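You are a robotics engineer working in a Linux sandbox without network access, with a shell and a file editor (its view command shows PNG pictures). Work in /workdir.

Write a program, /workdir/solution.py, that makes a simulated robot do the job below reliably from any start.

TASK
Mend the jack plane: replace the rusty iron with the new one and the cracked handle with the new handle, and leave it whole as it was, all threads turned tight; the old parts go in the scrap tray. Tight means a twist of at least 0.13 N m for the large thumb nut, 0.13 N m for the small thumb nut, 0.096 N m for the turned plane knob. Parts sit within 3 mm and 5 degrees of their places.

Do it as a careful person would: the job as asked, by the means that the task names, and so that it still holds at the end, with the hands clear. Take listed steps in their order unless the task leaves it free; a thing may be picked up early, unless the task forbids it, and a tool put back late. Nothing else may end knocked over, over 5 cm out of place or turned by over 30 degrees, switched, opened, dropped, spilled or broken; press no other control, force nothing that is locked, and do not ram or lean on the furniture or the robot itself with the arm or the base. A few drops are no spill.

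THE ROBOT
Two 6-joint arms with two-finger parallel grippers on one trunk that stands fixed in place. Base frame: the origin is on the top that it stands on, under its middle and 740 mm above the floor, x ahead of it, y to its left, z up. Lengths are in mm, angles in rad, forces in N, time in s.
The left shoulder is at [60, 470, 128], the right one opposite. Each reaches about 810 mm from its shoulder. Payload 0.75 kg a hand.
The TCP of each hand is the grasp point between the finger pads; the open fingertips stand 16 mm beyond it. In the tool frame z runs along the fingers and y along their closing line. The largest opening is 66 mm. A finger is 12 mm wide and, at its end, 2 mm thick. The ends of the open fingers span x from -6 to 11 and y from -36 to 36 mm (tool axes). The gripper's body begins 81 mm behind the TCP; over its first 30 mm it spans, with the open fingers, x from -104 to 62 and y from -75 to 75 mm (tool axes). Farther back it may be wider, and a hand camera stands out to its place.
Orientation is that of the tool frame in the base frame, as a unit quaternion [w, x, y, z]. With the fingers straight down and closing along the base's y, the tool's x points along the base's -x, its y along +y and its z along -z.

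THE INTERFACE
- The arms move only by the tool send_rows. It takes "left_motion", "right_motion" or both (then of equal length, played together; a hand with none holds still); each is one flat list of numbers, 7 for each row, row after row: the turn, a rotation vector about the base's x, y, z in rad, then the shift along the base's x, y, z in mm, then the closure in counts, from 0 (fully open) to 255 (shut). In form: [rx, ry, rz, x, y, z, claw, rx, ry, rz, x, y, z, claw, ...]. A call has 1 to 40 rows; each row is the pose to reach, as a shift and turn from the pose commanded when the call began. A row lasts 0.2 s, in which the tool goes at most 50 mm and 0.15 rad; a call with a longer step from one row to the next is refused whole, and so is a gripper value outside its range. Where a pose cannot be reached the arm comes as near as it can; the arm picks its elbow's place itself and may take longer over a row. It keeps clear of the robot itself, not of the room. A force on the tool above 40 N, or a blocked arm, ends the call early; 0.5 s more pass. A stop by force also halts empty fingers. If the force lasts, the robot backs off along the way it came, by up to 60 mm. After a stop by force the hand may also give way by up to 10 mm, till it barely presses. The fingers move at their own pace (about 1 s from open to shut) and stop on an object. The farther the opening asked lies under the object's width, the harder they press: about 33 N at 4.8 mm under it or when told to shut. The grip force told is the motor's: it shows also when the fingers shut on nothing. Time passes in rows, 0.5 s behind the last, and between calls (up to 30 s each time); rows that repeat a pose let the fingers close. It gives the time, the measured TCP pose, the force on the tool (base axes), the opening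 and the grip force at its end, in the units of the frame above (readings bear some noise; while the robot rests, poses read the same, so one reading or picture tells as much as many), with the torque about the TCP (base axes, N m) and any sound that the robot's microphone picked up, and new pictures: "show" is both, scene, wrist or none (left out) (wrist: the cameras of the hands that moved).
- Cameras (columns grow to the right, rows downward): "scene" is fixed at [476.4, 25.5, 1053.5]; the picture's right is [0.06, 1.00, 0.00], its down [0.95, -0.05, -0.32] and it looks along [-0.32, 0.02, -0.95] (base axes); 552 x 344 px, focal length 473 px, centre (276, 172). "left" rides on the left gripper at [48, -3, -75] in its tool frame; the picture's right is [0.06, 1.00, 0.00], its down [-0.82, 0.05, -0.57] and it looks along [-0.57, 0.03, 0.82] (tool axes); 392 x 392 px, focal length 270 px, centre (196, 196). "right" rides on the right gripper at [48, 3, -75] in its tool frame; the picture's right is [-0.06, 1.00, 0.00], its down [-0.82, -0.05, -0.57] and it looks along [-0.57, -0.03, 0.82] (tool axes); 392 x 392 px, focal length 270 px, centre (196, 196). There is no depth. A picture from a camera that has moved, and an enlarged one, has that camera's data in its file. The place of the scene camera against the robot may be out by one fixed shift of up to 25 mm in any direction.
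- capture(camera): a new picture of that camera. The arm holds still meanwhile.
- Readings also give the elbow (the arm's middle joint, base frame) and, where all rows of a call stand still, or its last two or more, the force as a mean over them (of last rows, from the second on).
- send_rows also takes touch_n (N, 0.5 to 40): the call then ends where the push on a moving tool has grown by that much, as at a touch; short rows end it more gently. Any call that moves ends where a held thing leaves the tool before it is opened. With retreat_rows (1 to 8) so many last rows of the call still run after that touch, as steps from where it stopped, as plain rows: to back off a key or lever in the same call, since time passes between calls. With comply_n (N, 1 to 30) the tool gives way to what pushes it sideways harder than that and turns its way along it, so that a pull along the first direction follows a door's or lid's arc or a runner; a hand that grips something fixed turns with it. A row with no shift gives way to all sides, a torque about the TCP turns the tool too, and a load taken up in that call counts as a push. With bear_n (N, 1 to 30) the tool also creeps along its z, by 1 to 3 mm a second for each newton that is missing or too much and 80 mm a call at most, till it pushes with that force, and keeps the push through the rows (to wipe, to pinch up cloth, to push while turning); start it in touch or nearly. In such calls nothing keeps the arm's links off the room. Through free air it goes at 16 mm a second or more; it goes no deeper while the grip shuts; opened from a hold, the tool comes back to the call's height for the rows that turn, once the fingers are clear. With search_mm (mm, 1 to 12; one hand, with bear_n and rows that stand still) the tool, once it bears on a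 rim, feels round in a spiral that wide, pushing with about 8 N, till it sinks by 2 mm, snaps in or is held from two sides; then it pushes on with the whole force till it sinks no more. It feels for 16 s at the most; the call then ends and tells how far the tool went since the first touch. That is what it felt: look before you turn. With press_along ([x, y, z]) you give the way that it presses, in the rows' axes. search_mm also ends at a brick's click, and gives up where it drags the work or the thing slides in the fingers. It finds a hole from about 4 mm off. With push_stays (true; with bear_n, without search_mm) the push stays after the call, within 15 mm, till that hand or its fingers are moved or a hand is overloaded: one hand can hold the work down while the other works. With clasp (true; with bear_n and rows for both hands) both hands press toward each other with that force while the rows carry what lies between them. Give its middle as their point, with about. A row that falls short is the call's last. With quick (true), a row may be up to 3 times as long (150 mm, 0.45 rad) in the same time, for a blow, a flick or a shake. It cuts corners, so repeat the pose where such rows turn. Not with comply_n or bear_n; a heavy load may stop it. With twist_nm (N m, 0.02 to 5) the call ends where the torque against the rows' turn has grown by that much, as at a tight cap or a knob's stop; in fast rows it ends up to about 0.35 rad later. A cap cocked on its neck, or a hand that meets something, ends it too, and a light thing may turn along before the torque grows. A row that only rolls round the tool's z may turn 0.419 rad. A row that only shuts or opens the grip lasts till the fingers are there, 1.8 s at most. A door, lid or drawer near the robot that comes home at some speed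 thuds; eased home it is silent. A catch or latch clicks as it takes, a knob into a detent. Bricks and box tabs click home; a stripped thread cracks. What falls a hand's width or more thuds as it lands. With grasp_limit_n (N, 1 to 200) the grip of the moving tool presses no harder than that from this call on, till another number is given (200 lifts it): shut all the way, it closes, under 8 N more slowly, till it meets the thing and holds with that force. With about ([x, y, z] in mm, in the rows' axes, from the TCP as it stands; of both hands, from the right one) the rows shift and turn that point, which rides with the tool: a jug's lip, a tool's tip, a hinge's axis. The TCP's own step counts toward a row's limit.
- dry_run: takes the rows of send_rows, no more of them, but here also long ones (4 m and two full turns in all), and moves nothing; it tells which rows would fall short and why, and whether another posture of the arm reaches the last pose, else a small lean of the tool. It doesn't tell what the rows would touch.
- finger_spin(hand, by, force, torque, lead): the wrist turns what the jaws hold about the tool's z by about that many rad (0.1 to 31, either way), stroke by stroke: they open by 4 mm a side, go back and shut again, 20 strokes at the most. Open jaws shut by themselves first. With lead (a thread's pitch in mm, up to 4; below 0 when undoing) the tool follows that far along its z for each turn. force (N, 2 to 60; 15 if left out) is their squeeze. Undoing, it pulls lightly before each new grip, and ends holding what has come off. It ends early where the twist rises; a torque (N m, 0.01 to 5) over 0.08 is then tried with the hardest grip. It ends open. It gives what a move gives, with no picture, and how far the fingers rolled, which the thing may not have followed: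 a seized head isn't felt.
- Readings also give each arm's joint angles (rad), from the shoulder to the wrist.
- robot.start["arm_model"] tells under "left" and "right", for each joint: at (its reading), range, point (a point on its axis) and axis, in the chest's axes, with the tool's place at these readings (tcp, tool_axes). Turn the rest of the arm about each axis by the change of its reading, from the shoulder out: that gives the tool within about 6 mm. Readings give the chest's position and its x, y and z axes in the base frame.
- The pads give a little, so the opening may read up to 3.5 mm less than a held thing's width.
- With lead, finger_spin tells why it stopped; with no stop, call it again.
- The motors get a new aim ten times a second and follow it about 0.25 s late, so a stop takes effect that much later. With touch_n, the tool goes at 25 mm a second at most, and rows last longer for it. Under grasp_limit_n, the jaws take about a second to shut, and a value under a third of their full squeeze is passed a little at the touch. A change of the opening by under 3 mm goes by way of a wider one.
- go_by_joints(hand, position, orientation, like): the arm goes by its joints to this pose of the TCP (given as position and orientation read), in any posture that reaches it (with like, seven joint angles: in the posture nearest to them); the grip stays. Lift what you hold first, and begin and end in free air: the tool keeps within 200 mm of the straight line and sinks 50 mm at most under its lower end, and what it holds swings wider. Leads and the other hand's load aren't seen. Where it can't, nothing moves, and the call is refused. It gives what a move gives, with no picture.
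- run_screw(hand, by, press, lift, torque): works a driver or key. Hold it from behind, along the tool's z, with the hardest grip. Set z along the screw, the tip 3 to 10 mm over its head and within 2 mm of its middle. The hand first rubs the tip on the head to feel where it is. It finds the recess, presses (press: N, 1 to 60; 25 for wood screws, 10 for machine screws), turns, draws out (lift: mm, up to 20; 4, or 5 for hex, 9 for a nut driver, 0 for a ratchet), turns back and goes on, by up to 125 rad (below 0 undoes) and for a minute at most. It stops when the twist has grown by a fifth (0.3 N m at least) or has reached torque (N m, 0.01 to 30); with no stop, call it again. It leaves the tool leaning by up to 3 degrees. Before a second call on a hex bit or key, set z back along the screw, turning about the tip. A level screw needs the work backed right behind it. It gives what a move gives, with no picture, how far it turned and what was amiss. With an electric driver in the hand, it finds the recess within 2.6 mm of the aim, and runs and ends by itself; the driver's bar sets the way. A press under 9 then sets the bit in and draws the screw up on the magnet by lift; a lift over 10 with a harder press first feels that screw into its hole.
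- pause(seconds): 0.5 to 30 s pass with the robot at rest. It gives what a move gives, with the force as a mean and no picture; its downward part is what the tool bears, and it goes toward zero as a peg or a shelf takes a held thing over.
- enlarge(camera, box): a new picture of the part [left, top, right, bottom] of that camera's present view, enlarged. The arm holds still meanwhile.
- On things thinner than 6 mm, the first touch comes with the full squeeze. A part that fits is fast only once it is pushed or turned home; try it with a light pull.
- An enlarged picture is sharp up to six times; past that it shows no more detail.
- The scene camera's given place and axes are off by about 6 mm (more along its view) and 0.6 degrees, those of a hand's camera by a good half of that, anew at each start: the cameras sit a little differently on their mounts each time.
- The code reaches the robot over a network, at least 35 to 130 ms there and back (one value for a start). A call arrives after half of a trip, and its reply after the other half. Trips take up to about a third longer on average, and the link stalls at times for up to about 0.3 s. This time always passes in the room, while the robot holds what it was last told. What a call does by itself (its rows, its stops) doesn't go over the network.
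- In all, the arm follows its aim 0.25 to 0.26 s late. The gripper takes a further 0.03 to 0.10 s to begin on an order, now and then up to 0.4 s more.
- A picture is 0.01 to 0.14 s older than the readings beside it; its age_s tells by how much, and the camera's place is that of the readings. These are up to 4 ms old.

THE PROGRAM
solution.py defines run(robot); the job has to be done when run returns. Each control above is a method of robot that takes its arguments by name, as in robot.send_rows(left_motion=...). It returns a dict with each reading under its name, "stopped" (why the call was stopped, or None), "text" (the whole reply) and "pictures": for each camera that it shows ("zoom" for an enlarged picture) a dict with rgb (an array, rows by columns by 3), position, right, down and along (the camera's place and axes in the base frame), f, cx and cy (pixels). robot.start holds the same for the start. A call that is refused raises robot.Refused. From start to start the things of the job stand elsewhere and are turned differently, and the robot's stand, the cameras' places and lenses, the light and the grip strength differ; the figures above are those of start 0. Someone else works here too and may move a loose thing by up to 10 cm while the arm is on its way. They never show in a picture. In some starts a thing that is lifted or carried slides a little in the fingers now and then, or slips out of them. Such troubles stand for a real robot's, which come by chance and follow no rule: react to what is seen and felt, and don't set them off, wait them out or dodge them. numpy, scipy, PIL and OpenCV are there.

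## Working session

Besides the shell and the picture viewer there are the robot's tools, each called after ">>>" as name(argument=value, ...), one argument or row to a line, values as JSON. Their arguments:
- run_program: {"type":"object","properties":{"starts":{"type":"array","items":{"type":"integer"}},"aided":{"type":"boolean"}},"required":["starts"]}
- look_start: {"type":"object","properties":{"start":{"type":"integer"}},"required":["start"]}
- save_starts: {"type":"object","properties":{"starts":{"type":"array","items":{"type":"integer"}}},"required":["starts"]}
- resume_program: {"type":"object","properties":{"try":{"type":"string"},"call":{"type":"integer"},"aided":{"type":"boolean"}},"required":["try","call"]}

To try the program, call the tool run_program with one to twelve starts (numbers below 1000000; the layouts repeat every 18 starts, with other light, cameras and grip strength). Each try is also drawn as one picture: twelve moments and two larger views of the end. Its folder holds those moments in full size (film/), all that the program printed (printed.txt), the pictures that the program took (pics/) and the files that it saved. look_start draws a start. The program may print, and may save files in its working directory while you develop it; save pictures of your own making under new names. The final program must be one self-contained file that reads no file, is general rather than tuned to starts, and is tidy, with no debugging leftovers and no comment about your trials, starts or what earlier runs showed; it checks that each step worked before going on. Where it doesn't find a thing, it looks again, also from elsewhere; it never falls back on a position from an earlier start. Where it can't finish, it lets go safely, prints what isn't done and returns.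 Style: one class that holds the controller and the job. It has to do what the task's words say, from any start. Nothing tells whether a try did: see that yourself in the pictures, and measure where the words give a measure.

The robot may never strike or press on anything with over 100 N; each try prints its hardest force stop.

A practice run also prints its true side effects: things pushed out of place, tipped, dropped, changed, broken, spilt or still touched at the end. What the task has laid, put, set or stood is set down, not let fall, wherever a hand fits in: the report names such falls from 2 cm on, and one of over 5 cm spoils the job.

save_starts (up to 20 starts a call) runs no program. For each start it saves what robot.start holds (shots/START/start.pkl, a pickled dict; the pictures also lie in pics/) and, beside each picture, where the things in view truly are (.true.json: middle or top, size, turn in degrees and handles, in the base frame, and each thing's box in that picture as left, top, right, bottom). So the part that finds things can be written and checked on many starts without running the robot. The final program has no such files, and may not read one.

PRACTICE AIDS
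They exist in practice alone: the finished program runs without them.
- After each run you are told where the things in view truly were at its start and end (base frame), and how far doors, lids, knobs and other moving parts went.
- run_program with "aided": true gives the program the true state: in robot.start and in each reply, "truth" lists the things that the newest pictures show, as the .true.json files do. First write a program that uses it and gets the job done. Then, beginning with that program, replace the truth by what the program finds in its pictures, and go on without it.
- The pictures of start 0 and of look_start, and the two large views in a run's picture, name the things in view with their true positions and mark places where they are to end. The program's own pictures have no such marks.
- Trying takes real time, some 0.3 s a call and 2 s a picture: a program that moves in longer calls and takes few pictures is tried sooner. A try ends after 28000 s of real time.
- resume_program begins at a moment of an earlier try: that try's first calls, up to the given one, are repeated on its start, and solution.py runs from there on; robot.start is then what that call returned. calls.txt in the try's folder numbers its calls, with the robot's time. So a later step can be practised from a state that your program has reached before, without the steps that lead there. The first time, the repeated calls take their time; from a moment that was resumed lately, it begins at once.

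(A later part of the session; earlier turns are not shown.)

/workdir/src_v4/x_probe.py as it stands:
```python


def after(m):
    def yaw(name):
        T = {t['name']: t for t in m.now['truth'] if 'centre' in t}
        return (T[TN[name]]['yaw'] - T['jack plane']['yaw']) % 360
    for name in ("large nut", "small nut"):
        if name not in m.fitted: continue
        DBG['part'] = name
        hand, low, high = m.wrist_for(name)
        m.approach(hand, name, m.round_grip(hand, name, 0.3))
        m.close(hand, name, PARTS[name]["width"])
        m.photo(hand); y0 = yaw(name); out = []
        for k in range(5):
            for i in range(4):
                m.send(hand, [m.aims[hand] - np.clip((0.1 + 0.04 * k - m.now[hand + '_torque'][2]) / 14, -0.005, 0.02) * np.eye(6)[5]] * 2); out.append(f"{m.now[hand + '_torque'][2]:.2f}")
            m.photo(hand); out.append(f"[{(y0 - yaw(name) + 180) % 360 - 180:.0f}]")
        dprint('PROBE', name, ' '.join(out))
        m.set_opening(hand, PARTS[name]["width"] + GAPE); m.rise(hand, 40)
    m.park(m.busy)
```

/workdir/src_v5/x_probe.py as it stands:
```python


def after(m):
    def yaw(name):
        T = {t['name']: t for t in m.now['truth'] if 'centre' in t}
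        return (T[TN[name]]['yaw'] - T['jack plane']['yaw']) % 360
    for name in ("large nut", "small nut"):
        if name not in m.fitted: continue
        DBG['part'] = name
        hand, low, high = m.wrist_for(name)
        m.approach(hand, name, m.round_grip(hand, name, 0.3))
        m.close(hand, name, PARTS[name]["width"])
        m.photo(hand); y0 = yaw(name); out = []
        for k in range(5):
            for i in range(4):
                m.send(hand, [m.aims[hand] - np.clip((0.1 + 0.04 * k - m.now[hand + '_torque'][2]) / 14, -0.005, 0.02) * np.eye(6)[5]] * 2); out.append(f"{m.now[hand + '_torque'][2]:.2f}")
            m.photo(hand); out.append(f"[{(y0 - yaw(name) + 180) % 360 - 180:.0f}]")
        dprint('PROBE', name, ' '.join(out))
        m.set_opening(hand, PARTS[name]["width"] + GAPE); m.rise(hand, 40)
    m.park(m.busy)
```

```bash
cd /workdir && cat runs/040_start174/printed.txt | cut -c1-400; cat src/x_dbg.py | cut -c1-200 | head -90
```

```text
[738] The plane is mended.


# ---- development only
import pickle, time, traceback, builtins, base64
np.set_printoptions(suppress=True, linewidth=200, precision=2)
DBG = {"n": 0, "log": [], "m": None, "tag": "", "quiet": 0, "k": 0, "out": open('log.txt', 'w')}
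def dprint(*a): builtins.print(*a, file=DBG['out'], flush=True)
def print(*a):
    m = DBG['m']; dprint('!!!!', *a); builtins.print(f"[{m.robot.n}]", *a)
    if 'Mishap' in str(a[0]): dprint(''.join(traceback.format_exc().split('\n')[1::1][k] + '\n' for k, l in enumerate(traceback.format_exc().split('\n')[1:]) if 'File' in l and ', in g' not in l).repl
def ddraw(c, mesh, view, cover, tag, s=2):
    im = cv2.resize(np.ascontiguousarray(c['rgb']), None, fx=s, fy=s, interpolation=cv2.INTER_CUBIC)
    for u, v in (outline(c, mesh, view, cover, 3, 3000)['places'] + .5) * s - .5:
        cv2.circle(im, (int(u * 16), int(v * 16)), 12, (0, 255, 255), -1, cv2.LINE_AA, 4)
    cv2.putText(im, tag, (5, 18), 0, .6, (255, 255, 0), 2)
    cv2.imwrite(f"o{DBG['n']:03d}.jpg", im[..., ::-1]); DBG['n'] += 1
_best_fit = best_fit
def best_fit(picture, mesh, centre, spread, cover=None, starts=1):
    r = _best_fit(picture, mesh, centre, spread, cover, starts); d = step_of(inv(centre) @ r[0])
    if 'candidates' not in DBG['tag'] and 'tumbled' not in DBG['tag'] and 'poise' not in DBG['tag']:
        dprint(f"   fit o{DBG['n']:03d} {DBG['tag']} share {r[1]:.2f} step", np.degrees(d[:3]).round(1), d[3:].round(1))
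        ddraw(picture, mesh, r[0], cover, f"{DBG['n']} {DBG['tag']} {r[1]:.2f}")
    return r
class Spy:
    def __init__(s, robot): s.r = robot; s.start = robot.start; s.Refused = robot.Refused; s.n = 0
    def __getattr__(s, k):
        f = getattr(s.r, k)
        def g(**kw):
            r = f(**kw); s.n += 1
            DBG['log'].append((s.n, k, {a: b for a, b in kw.items()}, {a: b for a, b in r.items() if a not in ('pictures',)}))
            odd = [l for l in r.get('text', '').split('\n') if not l.startswith(('left_', 'right_', 'chest', 'time', 'left joints', 'right joints', 'truth', 'picture'))]
            if r.get('stopped') or k != 'dry_run' and any('heard' in l or 'leant' in l or 'press' in l or 'reach' in l for l in odd): dprint(f'  [{s.n}]', k, {a: b for a, b in kw.items() if 'motion' n
            return r
        return g
def wrap(name, show=lambda *a, **k: ''):
    f = getattr(PlaneMender, name)
    def g(self, *a, **k):
        DBG['tag'] = name + ' ' + ' '.join(x for x in a if isinstance(x, str))
        tag = DBG['tag']; n0 = self.robot.n
        r = f(self, *a, **k); DBG['tag'] = ''
        t = show(self, r, *a, **k)
        if t is not None: dprint(f"[{n0}-{self.robot.n} t{self.now['time']:.0f}]", tag, t)
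        return r
    g.__name__ = name
    setattr(PlaneMender, name, g)
def _miss(self, r, hand, goal, *a, **k):
    g = gap(self.tool(hand), goal)
    return f"at {goal[:3, 3].round(0)} miss {np.degrees(g[:3]).round(1)} {g[3:].round(1)} F {self.now[hand + '_contact_force']} w {self.opening(hand)}"
def _pl(P): return f"{P[:3, 3].round(1)} y{heading(P):.1f} t{tilt(P):.1f}"
TN = {'rest': 'iron rest', 'plane': 'jack plane', 'tray': 'scrap tray', 'new iron': 'new iron', 'new handle': 'new handle', 'cap': 'lever cap', 'large nut': 'large thumb nut', 'small nut': 'small thum
def tru(m, *names):
    return ' | '.join(f"{t['name'][:9]} {t['centre']} {t['yaw']} {t['tilt']}".replace('.0', '') for t in m.now.get('truth', []) if 'centre' in t and t['name'] in [TN.get(n) for n in names])
for _n in ('settle', 'glide', 'travel'): wrap(_n, _miss)
wrap('thread', lambda m, r, hand, name, *a, **k: f"h {m.height(name):.1f} off {(inv(m.places['plane'] @ PARTS[name]['seat']) @ m.place_of(name))[:2, 3].round(1)} F {m.now[hand + '_contact_force']}")
for _n in ('confirm', 'inspect'): wrap(_n, lambda *a, **k: None)
wrap('candidates', lambda m, r, name, *a: ' ; '.join(_pl(c[0]) for c in r[:3]) + ' TRUE ' + tru(m, name))
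wrap('study', lambda m, r, hand, name: f"{r} {_pl(m.place_of(name))} fitted {name in m.fitted} TRUE {tru(m, name)}")
wrap('gauge', lambda m, r, name, *a: 'None' if r is None else _pl(inv(m.places['plane'] @ PARTS[name]['seat']) @ r))
wrap('plan', lambda m, r, *a, **k: None if 'place' in k else 'None' if r is None else f"{r[0]} tool tilt {180 - tilt(m.place_of(a[0]) @ r[1]):.0f} -> {_pl(r[2])}")
wrap('chart', lambda m, r, *a: cv2.imwrite('chart.png', np.uint8(np.clip(128 + m.margins, 0, 255) * (abs(m.margins) > 6))) and str([m.arms[h]['elbow room'] for h in HANDS]))
wrap('look', lambda m, r, hand, name: tru(m, name, DBG.get('part')) + (f" grip {np.degrees(turn_of(inv(DBG['g0']) @ m.held[hand][1])).round(1)} {m.held[hand][1][:3, 3].round(1)} h {m.height(m.held[han
wrap('take', lambda m, r, hand, *a: DBG.update(g0=m.held[hand][1]) or str(m.held[hand][1][:3, 3]))
wrap('tug', lambda m, r, hand: f"{r} F {m.now[hand + '_contact_force']}")
wrap('close', lambda m, r, hand, *a: f"w {m.opening(hand)} G {m.now[hand + '_grasp_force']}")
wrap('roll', lambda m, r, hand, *a, **k: f"{r} j5 {m.joints(hand)[5]:.3f} lag {m.aims[hand][5] - m.joints(hand)[5]:.3f} Tz {m.now[hand + '_torque'][2]} F {m.now[hand + '_contact_force']} turns {m.turn
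wrap('anchor', lambda m, r, hand: f"{m.tool(hand)[:3, 3]} F {m.now[hand + '_contact_force']}")
wrap('poise', lambda m, r, name, *a: f"{_pl(r)} {tru(m, name)}")
wrap('tumbled', lambda m, r, name, *a: ' ; '.join(_pl(c[0]) for c in r[:2]))
wrap('wrist_for', lambda m, r, *a: f"{r[0]} {r[1]:.1f} {r[2]:.1f}")
def save(m, name):
    pickle.dump((DBG['k'], m.robot.n, {a: b for a, b in m.__dict__.items() if a not in ('robot', 'now', 'grips')} | ({'pictures': []} if DBG['k'] > 2 else {'pictures': [{a: b for a, b in p.items() if 
_attempt, _recover = PlaneMender.attempt, PlaneMender.recover
def attempt(m, step, name):
    k = DBG['k']
    if k < DBG.get('first', 0) or (k >= globals().get('LAST', 99) and step.__name__ != 'withdraw'): DBG['k'] += 1; return True
    save(m, f'state{k}.pkl'); DBG['part'] = name
    dprint(f'==== {k} {step.__name__} {name} call {m.robot.n} t {m.now["time"]} real {time.strftime("%X")}')
    if DBG.pop('recover', 0): m.recover(name)
    r = _attempt(m, step, name); DBG['k'] += 1
    return r
def recover(m, name, tries=1):
    save(m, f"state{DBG['k']}r{m.robot.n}.pkl"); dprint('---- recover', name, m.lost); _recover(m, name, tries)
PlaneMender.attempt, PlaneMender.recover = attempt, recover
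def run(robot):
    if "STATE" in globals():
        m = PlaneMender.__new__(PlaneMender); m.robot = Spy(robot); m.now = robot.start
        DBG['first'], m.robot.n, d, DBG['g0'] = pickle.loads(base64.b64decode(STATE)); m.failures = Counter(); m.widths = {h: PARTS[n]["width"] - 1.5 for h, (n, _) in d["held"].items()}; m.__dict__.up
    else: m = PlaneMender(Spy(robot))
    DBG['m'] = m
    try:
```

```bash
cd /workdir && grep -h PROBE runs/040_start17[4-8]/log.txt | cut -c1-200; ./build.sh src/x_dbg.py src/x_probe.py
```

```text
PROBE large nut 0.05 0.06 0.12 0.09 [0] 0.08 0.16 0.11 0.09 [1] 0.06 0.17 0.19 0.10 [1] 0.17 0.10 0.25 0.22 [2] 0.13 0.17 0.21 0.17 [3]
PROBE small nut 0.09 0.07 0.06 0.07 [0] 0.16 0.13 0.09 0.04 [1] 0.13 0.05 0.10 0.14 [1] 0.13 0.10 0.15 0.11 [1] 0.09 0.09 0.09 0.13 [1]
PROBE large nut 0.04 0.01 0.12 0.07 [0] 0.06 0.17 0.12 0.08 [0] 0.14 0.11 0.17 0.14 [1] 0.09 0.10 0.12 0.16 [2] 0.18 0.14 0.18 0.15 [3]
PROBE small nut -0.01 0.10 0.13 0.10 [0] 0.19 0.11 0.07 0.20 [0] 0.09 0.18 0.17 0.14 [1] 0.17 0.18 0.17 0.21 [1] 0.26 0.22 0.18 0.31 [2]
PROBE large nut -0.01 0.04 0.05 0.05 [0] 0.07 0.08 0.06 0.03 [0] 0.01 0.13 0.08 0.13 [1] 0.13 0.17 0.09 0.14 [1] 0.23 0.20 0.19 0.17 [3]
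PROBE small nut 0.06 0.08 0.09 0.10 [0] 0.07 0.17 0.13 0.09 [1] 0.07 0.22 0.12 0.13 [1] 0.22 0.16 0.18 0.18 [2] 0.21 0.19 0.14 0.28 [3]
PROBE large nut 0.12 0.08 0.11 0.09 [0] 0.08 0.07 0.16 0.11 [0] 0.21 0.14 0.16 0.13 [0] 0.19 0.14 0.18 0.20 [1] 0.13 0.26 0.20 0.17 [2]
PROBE small nut 0.07 0.09 0.08 0.18 [1] 0.09 0.08 0.06 0.13 [1] 0.18 0.18 0.15 0.16 [1] 0.16 0.15 0.20 0.12 [2] 0.15 0.25 0.19 0.23 [3]
PROBE large nut 0.08 0.07 0.12 0.05 [0] 0.17 0.07 0.07 0.12 [0] 0.17 0.11 0.16 0.10 [1] 0.13 0.19 0.15 0.15 [2] 0.15 0.20 0.14 0.17 [3]
PROBE small nut 0.05 0.02 0.12 0.10 [0] 0.08 0.08 0.14 0.10 [0] 0.21 0.15 0.11 0.11 [0] 0.21 0.13 0.14 0.24 [1] 0.19 0.18 0.22 0.12 [2]
2177 solution.py
```

>>> run_program(
  starts=[230,233,234,236,237,238,239,240],
  aided=true,
)

```text
start 230: the program ran to its end; ended at 1928 s after 948 calls; force stops 0; side effects: none; picture: runs/048_start230/film.png
truly, at the start (base frame, mm): jack plane middle [109.0, 36.0, 54.0], turned 99.0 degrees; new iron middle [103.0, 286.0, 14.0], turned 112.0 degrees; lever cap middle [113.0, 14.0, 26.0], turned 99.0 degrees; new handle middle [240.0, 95.0, 47.0], turned 114.0 degrees; turned plane knob middle [128.0, -82.0, 32.0], turned 99.0 degrees; large thumb nut middle [112.0, 20.0, 50.0], turned 99.0 degrees; small thumb nut middle [94.0, 133.0, 107.0], turned 99.0 degrees; rusty iron middle [112.0, 20.0, 16.0], turned 99.0 degrees; cracked handle middle [94.0, 133.0, 53.0], turned 99.0 degrees; scrap top [160.0, -230.0, 4.0], turned 90.0 degrees; scrap tray middle [160.0, -230.0, 14.0], turned 90.0 degrees; iron rest middle [76.0, 274.0, 6.0], turned 112.0 degrees
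truly, at the end (base frame, mm): jack plane middle [108.0, 42.0, 54.0], turned 98.0 degrees; new iron middle [110.0, 25.0, 16.0], turned 98.0 degrees; lever cap middle [110.0, 18.0, 26.0], turned 98.0 degrees; new handle middle [94.0, 138.0, 53.0], turned 98.0 degrees; turned plane knob middle [125.0, -77.0, 32.0], turned 98.0 degrees; large thumb nut middle [110.0, 26.0, 50.0], turned -11.0 degrees; small thumb nut middle [94.0, 139.0, 107.0], turned -158.0 degrees; rusty iron middle [218.0, -234.0, 6.0], turned 90.0 degrees; cracked handle middle [159.0, -245.0, 51.0], turned -90.0 degrees; scrap top [160.0, -230.0, 4.0], turned 90.0 degrees; scrap tray middle [160.0, -230.0, 14.0], turned 90.0 degrees; iron rest middle [76.0, 273.0, 6.0], turned 112.0 degrees
[585] Mishap: the new handle is not where it was.
[873] The plane is mended.

start 233: the program ran to its end; ended at 1613 s after 753 calls; force stops 0; side effects: none; picture: runs/048_start233/film.png
truly, at the start (base frame, mm): jack plane middle [166.0, 23.0, 54.0], turned 77.0 degrees; new iron middle [184.0, 303.0, 14.0], turned 64.0 degrees; lever cap middle [161.0, 2.0, 26.0], turned 77.0 degrees; new handle middle [10.0, 128.0, 47.0], turned 116.0 degrees; turned plane knob middle [140.0, -94.0, 32.0], turned 77.0 degrees; large thumb nut middle [162.0, 8.0, 50.0], turned 77.0 degrees; small thumb nut middle [187.0, 119.0, 107.0], turned 77.0 degrees; rusty iron middle [162.0, 7.0, 16.0], turned 77.0 degrees; cracked handle middle [187.0, 119.0, 53.0], turned 77.0 degrees; scrap top [160.0, -280.0, 4.0], turned 90.0 degrees; iron rest middle [157.0, 316.0, 6.0], turned 64.0 degrees; scrap tray middle [160.0, -280.0, 14.0], turned 90.0 degrees
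truly, at the end (base frame, mm): jack plane middle [164.0, 33.0, 54.0], turned 76.0 degrees; new iron middle [160.0, 16.0, 16.0], turned 76.0 degrees; lever cap middle [159.0, 10.0, 26.0], turned 76.0 degrees; new handle middle [188.0, 128.0, 53.0], turned 76.0 degrees; turned plane knob middle [135.0, -83.0, 32.0], turned 76.0 degrees; large thumb nut middle [160.0, 18.0, 50.0], turned 94.0 degrees; small thumb nut middle [189.0, 128.0, 107.0], turned -112.0 degrees; rusty iron middle [209.0, -277.0, 6.0], turned 90.0 degrees; cracked handle middle [115.0, -284.0, 51.0], turned -91.0 degrees; scrap top [160.0, -280.0, 4.0], turned 90.0 degrees; iron rest middle [157.0, 316.0, 6.0], turned 64.0 degrees; scrap tray middle [160.0, -280.0, 14.0], turned 90.0 degrees
[676] The plane is mended.

start 234: the program ran to its end; ended at 1800 s after 865 calls; force stops 0; side effects: none; picture: runs/048_start234/film.png
truly, at the start (base frame, mm): jack plane middle [164.0, -20.0, 54.0], turned 113.0 degrees; new iron middle [243.0, 322.0, 14.0], turned 75.0 degrees; lever cap middle [173.0, -41.0, 26.0], turned 113.0 degrees; new handle middle [53.0, 199.0, 47.0], turned -3.0 degrees; turned plane knob middle [212.0, -130.0, 32.0], turned 113.0 degrees; large thumb nut middle [171.0, -35.0, 50.0], turned 113.0 degrees; small thumb nut middle [126.0, 70.0, 107.0], turned 113.0 degrees; rusty iron middle [171.0, -35.0, 16.0], turned 113.0 degrees; cracked handle middle [126.0, 70.0, 53.0], turned 113.0 degrees; scrap top [210.0, -280.0, 4.0], turned 90.0 degrees; scrap tray middle [210.0, -280.0, 14.0], turned 90.0 degrees; iron rest middle [214.0, 330.0, 6.0], turned 75.0 degrees
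truly, at the end (base frame, mm): jack plane middle [163.0, -24.0, 54.0], turned 110.0 degrees; new iron middle [168.0, -40.0, 15.0], turned 110.0 degrees; lever cap middle [171.0, -45.0, 26.0], turned 110.0 degrees; new handle middle [129.0, 68.0, 53.0], turned 110.0 degrees; turned plane knob middle [203.0, -137.0, 32.0], turned 110.0 degrees; large thumb nut middle [168.0, -39.0, 50.0], turned 159.0 degrees; small thumb nut middle [129.0, 68.0, 107.0], turned -129.0 degrees; rusty iron middle [258.0, -279.0, 6.0], turned 90.0 degrees; cracked handle middle [164.0, -294.0, 51.0], turned -180.0 degrees; scrap top [210.0, -280.0, 4.0], turned 90.0 degrees; iron rest middle [214.0, 330.0, 6.0], turned 75.0 degrees; scrap tray middle [210.0, -280.0, 14.0], turned 90.0 degrees
[791] The plane is mended.

start 236: the program ran to its end; ended at 1805 s after 906 calls; force stops 0; side effects: none; picture: runs/048_start236/film.png
truly, at the start (base frame, mm): jack plane middle [161.0, 28.0, 54.0], turned 111.0 degrees; new iron middle [262.0, 318.0, 14.0], turned 107.0 degrees; lever cap middle [170.0, 7.0, 26.0], turned 111.0 degrees; new handle middle [33.0, 146.0, 47.0], turned -96.0 degrees; turned plane knob middle [205.0, -83.0, 32.0], turned 111.0 degrees; large thumb nut middle [167.0, 13.0, 50.0], turned 111.0 degrees; small thumb nut middle [125.0, 119.0, 107.0], turned 111.0 degrees; rusty iron middle [167.0, 13.0, 16.0], turned 111.0 degrees; cracked handle middle [125.0, 119.0, 53.0], turned 111.0 degrees; scrap top [160.0, -230.0, 4.0], turned 90.0 degrees; scrap tray middle [160.0, -230.0, 14.0], turned 90.0 degrees; iron rest middle [233.0, 309.0, 6.0], turned 107.0 degrees
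truly, at the end (base frame, mm): jack plane middle [158.0, 46.0, 54.0], turned 110.0 degrees; new iron middle [164.0, 30.0, 16.0], turned 110.0 degrees; lever cap middle [166.0, 24.0, 26.0], turned 111.0 degrees; new handle middle [124.0, 139.0, 53.0], turned 110.0 degrees; turned plane knob middle [200.0, -66.0, 32.0], turned 110.0 degrees; large thumb nut middle [164.0, 31.0, 50.0], turned 147.0 degrees; small thumb nut middle [124.0, 138.0, 107.0], turned -136.0 degrees; rusty iron middle [221.0, -229.0, 6.0], turned -90.0 degrees; cracked handle middle [119.0, -188.0, 51.0], turned 0.0 degrees; scrap top [160.0, -230.0, 4.0], turned 90.0 degrees; iron rest middle [233.0, 309.0, 6.0], turned 107.0 degrees; scrap tray middle [160.0, -230.0, 14.0], turned 90.0 degrees
[828] The plane is mended.

start 237: the program ran to its end; ended at 1657 s after 834 calls; force stops 0; side effects: none; picture: runs/048_start237/film.png
truly, at the start (base frame, mm): jack plane middle [145.0, 60.0, 54.0], turned 100.0 degrees; new iron middle [213.0, 352.0, 14.0], turned 101.0 degrees; lever cap middle [149.0, 38.0, 26.0], turned 100.0 degrees; new handle middle [274.0, 29.0, 47.0], turned 114.0 degrees; turned plane knob middle [166.0, -58.0, 32.0], turned 100.0 degrees; large thumb nut middle [147.0, 44.0, 50.0], turned 100.0 degrees; small thumb nut middle [127.0, 156.0, 107.0], turned 100.0 degrees; rusty iron middle [148.0, 43.0, 16.0], turned 100.0 degrees; cracked handle middle [127.0, 156.0, 53.0], turned 100.0 degrees; scrap top [160.0, -230.0, 4.0], turned 90.0 degrees; iron rest middle [184.0, 346.0, 6.0], turned 101.0 degrees; scrap tray middle [160.0, -230.0, 14.0], turned 90.0 degrees
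truly, at the end (base frame, mm): jack plane middle [142.0, 74.0, 54.0], turned 98.0 degrees; new iron middle [145.0, 56.0, 15.0], turned 98.0 degrees; lever cap middle [145.0, 51.0, 26.0], turned 98.0 degrees; new handle middle [129.0, 171.0, 53.0], turned 98.0 degrees; turned plane knob middle [158.0, -45.0, 32.0], turned 98.0 degrees; large thumb nut middle [144.0, 58.0, 50.0], turned 158.0 degrees; small thumb nut middle [129.0, 171.0, 107.0], turned -156.0 degrees; rusty iron middle [221.0, -231.0, 6.0], turned 90.0 degrees; cracked handle middle [162.0, -244.0, 51.0], turned -90.0 degrees; scrap top [160.0, -230.0, 4.0], turned 90.0 degrees; iron rest middle [184.0, 346.0, 6.0], turned 101.0 degrees; scrap tray middle [160.0, -230.0, 14.0], turned 90.0 degrees
[759] The plane is mended.

start 238: the program ran to its end; ended at 2173 s after 825 calls; force stops 0; side effects: none; picture: runs/048_start238/film.png
truly, at the start (base frame, mm): jack plane middle [154.0, 81.0, 54.0], turned 73.0 degrees; new iron middle [241.0, 388.0, 14.0], turned 96.0 degrees; lever cap middle [148.0, 59.0, 26.0], turned 73.0 degrees; new handle middle [-23.0, 178.0, 47.0], turned 81.0 degrees; turned plane knob middle [120.0, -34.0, 32.0], turned 73.0 degrees; large thumb nut middle [149.0, 65.0, 50.0], turned 73.0 degrees; small thumb nut middle [182.0, 174.0, 107.0], turned 73.0 degrees; rusty iron middle [149.0, 65.0, 16.0], turned 73.0 degrees; cracked handle middle [182.0, 174.0, 53.0], turned 73.0 degrees; scrap tray middle [160.0, -230.0, 14.0], turned 90.0 degrees
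truly, at the end (base frame, mm): jack plane middle [155.0, 88.0, 54.0], turned 71.0 degrees; new iron middle [150.0, 72.0, 16.0], turned 71.0 degrees; lever cap middle [147.0, 65.0, 26.0], turned 71.0 degrees; new handle middle [-23.0, 178.0, 47.0], turned 81.0 degrees; turned plane knob middle [115.0, -26.0, 32.0], turned 71.0 degrees; large thumb nut middle [149.0, 72.0, 50.0], turned 93.0 degrees; small thumb nut middle [116.0, 229.0, 7.0], turned 137.0 degrees; rusty iron middle [208.0, -229.0, 6.0], turned -90.0 degrees; cracked handle middle [186.0, 181.0, 53.0], turned 71.0 degrees; scrap top [160.0, -230.0, 4.0], turned 90.0 degrees; iron rest middle [211.0, 384.0, 6.0], turned 96.0 degrees; scrap tray middle [160.0, -230.0, 14.0], turned 90.0 degrees
[499] Mishap: the left arm stopped in row 7 (left hand): the held thing left the tool; the commanded pose is now the measured one.
[539] Mishap: the cracked handle is not to be found.
[592] Mishap: the cracked handle is not to be found.
[643] Mishap: the cracked handle is not to be found.
[692] Mishap: the cracked handle is not to be found.
[740] Mishap: the cracked handle is not to be found.
[787] Mishap: the cracked handle is not to be found.
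[788] Not done: scrap cracked handle, fit new handle, screw on small nut, screw on knob, screw on large nut.

start 239: the program ran to its end; ended at 1673 s after 828 calls; force stops 0; side effects: none; picture: runs/048_start239/film.png
truly, at the start (base frame, mm): jack plane middle [136.0, 35.0, 54.0], turned 94.0 degrees; new iron middle [227.0, 298.0, 14.0], turned 101.0 degrees; lever cap middle [137.0, 12.0, 26.0], turned 94.0 degrees; new handle middle [39.0, 89.0, 47.0], turned 176.0 degrees; turned plane knob middle [143.0, -85.0, 32.0], turned 94.0 degrees; large thumb nut middle [137.0, 19.0, 50.0], turned 94.0 degrees; small thumb nut middle [130.0, 132.0, 107.0], turned 94.0 degrees; rusty iron middle [137.0, 18.0, 16.0], turned 94.0 degrees; cracked handle middle [130.0, 132.0, 53.0], turned 94.0 degrees; scrap top [160.0, -230.0, 4.0], turned 90.0 degrees; scrap tray middle [160.0, -230.0, 14.0], turned 90.0 degrees; iron rest middle [197.0, 293.0, 6.0], turned 101.0 degrees
truly, at the end (base frame, mm): jack plane middle [133.0, 39.0, 54.0], turned 94.0 degrees; new iron middle [134.0, 22.0, 15.0], turned 94.0 degrees; lever cap middle [135.0, 16.0, 26.0], turned 94.0 degrees; new handle middle [127.0, 136.0, 53.0], turned 94.0 degrees; turned plane knob middle [141.0, -81.0, 32.0], turned 94.0 degrees; large thumb nut middle [134.0, 23.0, 50.0], turned 130.0 degrees; small thumb nut middle [127.0, 137.0, 107.0], turned 63.0 degrees; rusty iron middle [223.0, -229.0, 6.0], turned -90.0 degrees; cracked handle middle [116.0, -189.0, 51.0], turned 0.0 degrees; scrap top [160.0, -230.0, 4.0], turned 90.0 degrees; iron rest middle [197.0, 293.0, 6.0], turned 101.0 degrees; scrap tray middle [160.0, -230.0, 14.0], turned 90.0 degrees
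[753] The plane is mended.

start 240: the program ran to its end; ended at 1672 s after 821 calls; force stops 0; side effects: none; picture: runs/048_start240/film.png
truly, at the start (base frame, mm): jack plane middle [133.0, 35.0, 54.0], turned 104.0 degrees; new iron middle [266.0, 297.0, 14.0], turned 75.0 degrees; lever cap middle [138.0, 13.0, 26.0], turned 104.0 degrees; new handle middle [269.0, 170.0, 47.0], turned -165.0 degrees; turned plane knob middle [161.0, -82.0, 32.0], turned 104.0 degrees; large thumb nut middle [137.0, 19.0, 50.0], turned 104.0 degrees; small thumb nut middle [110.0, 130.0, 107.0], turned 104.0 degrees; rusty iron middle [137.0, 18.0, 16.0], turned 104.0 degrees; cracked handle middle [110.0, 130.0, 53.0], turned 104.0 degrees; scrap top [160.0, -230.0, 4.0], turned 90.0 degrees; iron rest middle [237.0, 305.0, 6.0], turned 75.0 degrees; scrap tray middle [160.0, -230.0, 14.0], turned 90.0 degrees
truly, at the end (base frame, mm): jack plane middle [130.0, 42.0, 54.0], turned 103.0 degrees; new iron middle [134.0, 26.0, 16.0], turned 103.0 degrees; lever cap middle [135.0, 19.0, 26.0], turned 103.0 degrees; new handle middle [108.0, 137.0, 53.0], turned 103.0 degrees; turned plane knob middle [156.0, -75.0, 32.0], turned 103.0 degrees; large thumb nut middle [133.0, 27.0, 50.0], turned 121.0 degrees; small thumb nut middle [108.0, 138.0, 107.0], turned -152.0 degrees; rusty iron middle [100.0, -231.0, 6.0], turned 90.0 degrees; cracked handle middle [207.0, -188.0, 51.0], turned 0.0 degrees; scrap top [160.0, -230.0, 4.0], turned 90.0 degrees; iron rest middle [237.0, 305.0, 6.0], turned 75.0 degrees; scrap tray middle [160.0, -230.0, 14.0], turned 90.0 degrees
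[746] The plane is mended.
```

```bash
cd /workdir; grep -h PROBE runs/048_start*/log.txt | cut -c1-200; echo; sed -n '/==== 10 /,$p' runs/048_start238/log.txt | cut -c1-260 | head -90
```

```text
PROBE large nut 0.09 0.11 0.08 0.05 [0] 0.20 0.06 0.09 0.10 [0] 0.19 0.11 0.15 0.23 [1] 0.17 0.14 0.21 0.14 [2] 0.17 0.13 0.25 0.18 [2]
PROBE small nut 0.13 0.11 0.12 0.09 [0] 0.07 0.02 0.08 0.12 [0] 0.16 0.11 0.10 0.08 [1] 0.13 0.07 0.10 0.13 [1] 0.12 0.07 0.10 0.11 [1]
PROBE large nut 0.00 0.08 0.08 0.08 [0] 0.17 0.12 0.11 0.09 [0] 0.08 0.15 0.14 0.09 [1] 0.15 0.16 0.13 0.15 [1] 0.16 0.16 0.14 0.14 [2]
PROBE small nut 0.09 0.06 0.10 0.07 [0] 0.17 0.13 0.07 0.08 [0] 0.15 0.22 0.10 0.17 [1] 0.16 0.14 0.20 0.15 [1] 0.13 0.15 0.12 0.10 [2]
PROBE large nut 0.10 0.12 0.07 0.11 [0] 0.09 0.10 0.20 -0.01 [1] 0.21 0.14 0.06 0.19 [1] 0.11 0.15 0.09 0.19 [2] 0.11 0.15 0.15 0.14 [3]
PROBE small nut 0.11 0.08 0.05 0.09 [1] 0.15 0.12 0.09 0.13 [1] 0.17 0.13 0.09 0.13 [1] 0.22 0.16 0.11 0.17 [2] 0.15 0.18 0.22 0.12 [3]
PROBE large nut 0.03 0.11 0.09 0.10 [0] 0.08 0.15 0.09 0.13 [0] 0.14 0.10 0.15 0.15 [1] 0.19 0.17 0.19 0.12 [2] 0.21 0.17 0.26 0.20 [3]
PROBE small nut 0.06 0.11 0.10 0.10 [0] 0.09 0.03 0.22 0.17 [0] 0.13 0.13 0.25 0.13 [0] 0.08 0.21 0.13 0.18 [0] 0.20 0.26 0.14 0.19 [1]
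PROBE large nut 0.10 0.08 0.08 0.08 [0] 0.12 0.12 0.06 0.10 [1] 0.12 0.10 0.16 0.12 [1] 0.15 0.08 0.03 0.10 [1] 0.10 0.08 0.14 0.16 [2]
PROBE small nut -0.02 0.07 0.11 0.10 [0] 0.20 0.15 0.02 0.13 [0] 0.19 0.16 0.10 0.17 [1] 0.16 0.16 0.17 0.23 [2] 0.15 0.25 0.23 0.12 [3]
PROBE large nut 0.06 0.05 0.13 0.00 [0] 0.07 -0.05 0.06 0.02 [0] 0.09 0.10 0.08 0.10 [1] 0.18 0.13 0.20 0.10 [1] 0.09 0.22 0.10 0.20 [2]
PROBE large nut 0.04 0.03 0.13 0.10 [0] 0.10 0.06 0.02 0.11 [0] 0.12 0.15 0.14 0.17 [1] 0.12 0.18 0.17 0.25 [2] 0.12 0.24 0.19 0.24 [3]
PROBE small nut 0.09 0.01 0.17 0.00 [0] 0.11 0.11 0.09 0.15 [1] 0.05 0.10 0.14 0.10 [1] 0.11 0.04 0.16 0.11 [1] 0.09 0.10 0.09 0.08 [1]
PROBE large nut 0.07 0.08 0.06 0.03 [0] 0.09 0.01 0.04 0.07 [0] 0.07 0.11 0.13 0.08 [0] 0.14 0.23 0.12 0.14 [1] 0.19 0.20 0.20 0.17 [2]
PROBE small nut 0.09 0.07 0.07 0.11 [0] 0.06 0.08 0.10 0.10 [0] 0.14 0.09 0.08 0.09 [0] 0.09 0.08 0.08 0.11 [0] 0.08 0.08 0.09 0.14 [0]

==== 10 scrap cracked handle call 486 t 1055.7 real 07:01:19
[486-486 t1056] plan cracked handle None
[486-486 t1056] plan cracked handle None
[486-486 t1056] plan cracked handle left tool tilt 0 -> [220. -20.   0.] y45.0 t0.0
[487-488 t1064] travel left at [192. 184. 158.] miss [ 0.1  0.2 -0.1] [-0.6 -0.5 -0.4] F [0.4, 1.4, -0.6] w 37.3
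   fit o139 confirm plane share 0.89 step [-0.  -0.2 -0. ] [-0.2 -0.6  0.4]
[488-489 t1065] look left plane jack plan [155, 88, 54] 71 0 | cracked h [186, 180, 53] 71 0
[489-490 t1067] glide left at [193. 184. 123.] miss [0.2 0.1 0.2] [ 0.4  0.1 -1.2] F [-0.3, 0.1, -0.2] w 37.3
[490-490 t1067] settle left at [193. 184. 123.] miss [0.2 0.1 0.2] [ 0.4  0.1 -1.2] F [-0.3, 0.1, -0.2] w 37.3
   fit o140 confirm plane share 0.91 step [-0.  -0.1  0.1] [0.1 0.3 0.5]
[490-491 t1068] look left plane jack plan [155, 88, 54] 71 0 | cracked h [186, 180, 53] 71 0
[491-492 t1070] glide left at [192. 183.  88.] miss [ 0.3 -0.   0.4] [-0.5 -0.8 -1.4] F [0.0, 0.2, -0.9] w 37.3
   fit o141 confirm plane share 0.91 step [ 0. -0. -0.] [ 0.1 -0.1 -0.3]
[492-493 t1071] look left plane jack plan [155, 88, 54] 71 0 | cracked h [186, 180, 53] 71 0
[493-495 t1074] settle left at [192. 183.  88.] miss [ 0.1 -0.   0. ] [-0.5 -0.1 -0.2] F [0.3, 0.3, -0.8] w 37.3
[495-496 t1075] close left cracked handle w 23.6 G 32.6
[496-496 t1075] take left cracked handle [ 3.68  0.16 82.37]
[496-497 t1077] glide left at [193. 184. 104.] miss [ 0.  -0.1  0.1] [-0.5  0.4 -0.1] F [0.2, -0.8, -0.3] w 23.6
[497-498 t1079] glide left at [193. 184. 117.] miss [-0.1  0.   0.1] [-0.3  0.4 -0.3] F [-0.1, -0.5, -1.1] w 23.6
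  [499] send_rows {} STOP stopped in row 7 (left hand): the held thing left the tool; the commanded pose is now the measured one
!!!! Mishap: the left arm stopped in row 7 (left hand): the held thing left the tool; the commanded pose is now the measured one.
   "", line 2023, in attempt
   "", line 1936, in scrap
   "", line 1747, in lay_out
   "", line 1747, in <genexpr>
   "", line 1725, in move
   "", line 1681, in pick
   "", line 1647, in lift
   "", line 1626, in pull
   "", line 897, in play
   "", line 882, in send

---- recover cracked handle set()
[500-501 t1083] anchor left [192.97 184.03 130.88] F [0.5, 0.7, -1.1]
[503-504 t1090] travel left at [131. 145. 296.] miss [ 0.1 -0.  -0.2] [ 0.2 -0.  -0.3] F [-0.8, -1.4, 0.1] w 65.6
[505-505 t1091] candidates cracked handle  TRUE cracked h [186, 181, 53] 71 0
[505-506 t1097] travel left at [140. 210. 256.] miss [ 0.3  0.1 -0.1] [-0.1 -1.  -1.1] F [0.2, 0.8, -2.4] w 65.6
[507-507 t1098] candidates cracked handle  TRUE cracked h [186, 181, 53] 71 0
[507-508 t1105] travel left at [191. 245. 276.] miss [ 0.2  0.1 -0.3] [-0.1 -1.1 -0.4] F [-0.1, 0.5, -1.5] w 65.6
[509-509 t1106] candidates cracked handle  TRUE cracked h [186, 181, 53] 71 0
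[509-510 t1112] travel left at [239. 207. 236.] miss [ 0.3  0.2 -0.1] [ 0.  -0.2 -0.8] F [0.2, 0.3, -0.8] w 65.6
[511-511 t1113] candidates cracked handle  TRUE cracked h [186, 181, 53] 71 0
[511-511 t1113] tumbled cracked handle 
[512-514 t1129] travel left at [300. 410. 316.] miss [-0.1 -0.1 -0.3] [-0.1 -1.   0.4] F [-0.5, -0.9, -0.2] w 65.6
[515-515 t1130] candidates cracked handle  TRUE cracked h [186, 181, 53] 71 0
[515-516 t1135] travel left at [270. 120. 316.] miss [ 0.   0.1 -0.2] [ 1.2 -0.2 -2. ] F [-1.8, 3.7, -4.2] w 65.6
[517-517 t1136] candidates cracked handle  TRUE cracked h [186, 181, 53] 71 0
[517-519 t1149] travel left at [180. 210. 316.] miss [0.1 0.1 0. ] [ 0.2 -0.5 -0.2] F [-0.2, 0.7, -0.9] w 65.6
[520-520 t1150] candidates cracked handle  TRUE cracked h [186, 181, 53] 71 0
[520-521 t1154] travel left at [290. 120. 316.] miss [0.1 0.1 0.1] [ 0.2 -0.5 -1.1] F [2.1, -2.2, 2.5] w 65.6
[522-522 t1155] candidates cracked handle  TRUE cracked h [186, 181, 53] 71 0
[522-523 t1161] travel left at [290. 330. 316.] miss [-0.   0.3 -0. ] [ 0.7 -0.1  0.1] F [0.8, -0.1, 0.4] w 65.6
[524-524 t1162] candidates cracked handle  TRUE cracked h [186, 181, 53] 71 0
[525-526 t1173] travel left at [310. 430. 316.] miss [0.  0.  0.1] [ 1.1 -0.4 -0.5] F [-0.2, -0.2, -0.4] w 65.6
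[525-527 t1179] travel right at [ 300. -410.  316.] miss [ 0.   0.4 -0. ] [ 0.1  0.5 -0.2] F [0.3, 0.5, -0.5] w 66.1
[528-528 t1180] candidates cracked handle  TRUE cracked h [186, 181, 53] 71 0
[528-529 t1184] travel right at [ 270. -120.  316.] miss [-0.2  0.2  0. ] [-0.3 -0.2  0.8] F [1.1, 0.9, 1.2] w 66.1
[530-530 t1185] candidates cracked handle  TRUE cracked h [186, 181, 53] 71 0
[530-532 t1199] travel right at [ 180. -210.  316.] miss [0.2 0.2 0.1] [-0.3  0.5 -0.3] F [-0.2, 1.0, 0.5] w 66.1
[533-533 t1199] candidates cracked handle  TRUE cracked h [186, 181, 53] 71 0
[533-534 t1204] travel right at [ 290. -120.  316.] miss [0.2 0.2 0.2] [-0.3  2.   0.6] F [-0.6, -0.1, -0.6] w 66.1
[535-535 t1204] candidates cracked handle  TRUE cracked h [186, 181, 53] 71 0
[535-536 t1210] travel right at [ 290. -330.  316.] miss [0.1 0.4 0.4] [0.1 1.5 0.1] F [2.3, 0.8, 1.5] w 66.1
[537-537 t1211] candidates cracked handle  TRUE cracked h [186, 181, 53] 71 0
[537-537 t1211] tumbled cracked handle [ 265.5 -564.1   43. ] y76.1 t90.8 ; [ 268.2 -556.    49.1] y54.6 t100.8
   fit o142 confirm cracked handle share 0.53 step [ 0.5 -1.1  0.3] [0.1 1.3 6. ]
[537-538 t1222] study right cracked handle False [ 259.8 -564.1   42.5] y80.3 t89.6 fitted False TRUE cracked h [186, 181, 53] 71 0
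   fit o143 confirm cracked handle share 0.51 step [3.4 0.9 1.9] [  0.8   2.1 -16.9]
[538-539 t1223] study right cracked handle False [ 284.1 -557.9   51. ] y48.6 t100.7 fitted False TRUE cracked h [186, 181, 53] 71 0
!!!! Mishap: the cracked handle is not to be found.
   "", line 2022, in attempt
   "", line 2144, in recover
   "", line 2015, in recover
   "", line 1384, in search

---- recover cracked handle {'cracked handle'}
[540-541 t1233] travel right at [ 310. -430.  316.] miss [-0.2 -0.   0.1] [1.3 1.1 1. ] F [0.4, -0.1, 0.2] w 66.1
[540-542 t1240] travel left at [195. 148. 296.] miss [-0.   0.1  0.1] [-0.2 -1.8 -0.2] F [-0.4, 2.4, -2.5] w 65.6
[543-543 t1240] candidates plane [159.9  88.3   0.3] y71.6 t1.1 ; [151.1  62.   -0.5] y-108.4 t3.8 TRUE jack plan [155, 88, 54] 71 0
   fit o144 confirm plane share 0.87 step [ 0.2 -0.1  0. ] [-0.4 -0.2 -0.4]
[544-545 t1245] travel left at [186. 130. 216.] miss [-0.  -0.  -0.2] [ 2.  -2.2  0.2] F [-0.7, 1.2, -1.5] w 65.6
   fit o145 confirm plane share 0.88 step [ 0.1 -0.  -0.1] [-1.3  0.1  0.3]
[546-547 t1251] travel left at [203.  87. 186.] miss [ 0.2  0.  -0.1] [-1.1  0.8  0. ] F [0.8, -2.5, 1.1] w 65.6
   fit o146 confirm plane share 0.74 step [ 0.2 -0.1 -0. ] [1.1 0.6 0.1]
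[548-549 t1257] travel left at [180.  55. 166.] miss [-0.   0.2 -0. ] [ 0.1 -0.6 -0.5] F [-0.3, 0.9, -0.6] w 65.6
   fit o147 confirm plane share 0.81 step [0.1 0.1 0. ] [-0.8  1.1 -0.3]
[543-550 t1257] study left plane True [161.5  86.5  -0. ] y71.6 t0.0 fitted False TRUE jack plan [155, 88, 54] 71 0
[551-552 t1261] travel left at [252. 145. 296.] miss [-0.1  0.1 -0.2] [ 0.6 -1.4 -0.1] F [-0.2, 1.4, -2.1] w 65.6
[553-553 t1262] candidates cracked handle  TRUE cracked h [186, 181, 53] 71 0
[553-554 t1268] travel left at [243. 210. 256.] miss [ 0.1  0.1 -0.2] [-0.3 -0.5 -1. ] F [0.0, 0.7, -2.1] w 65.6
```

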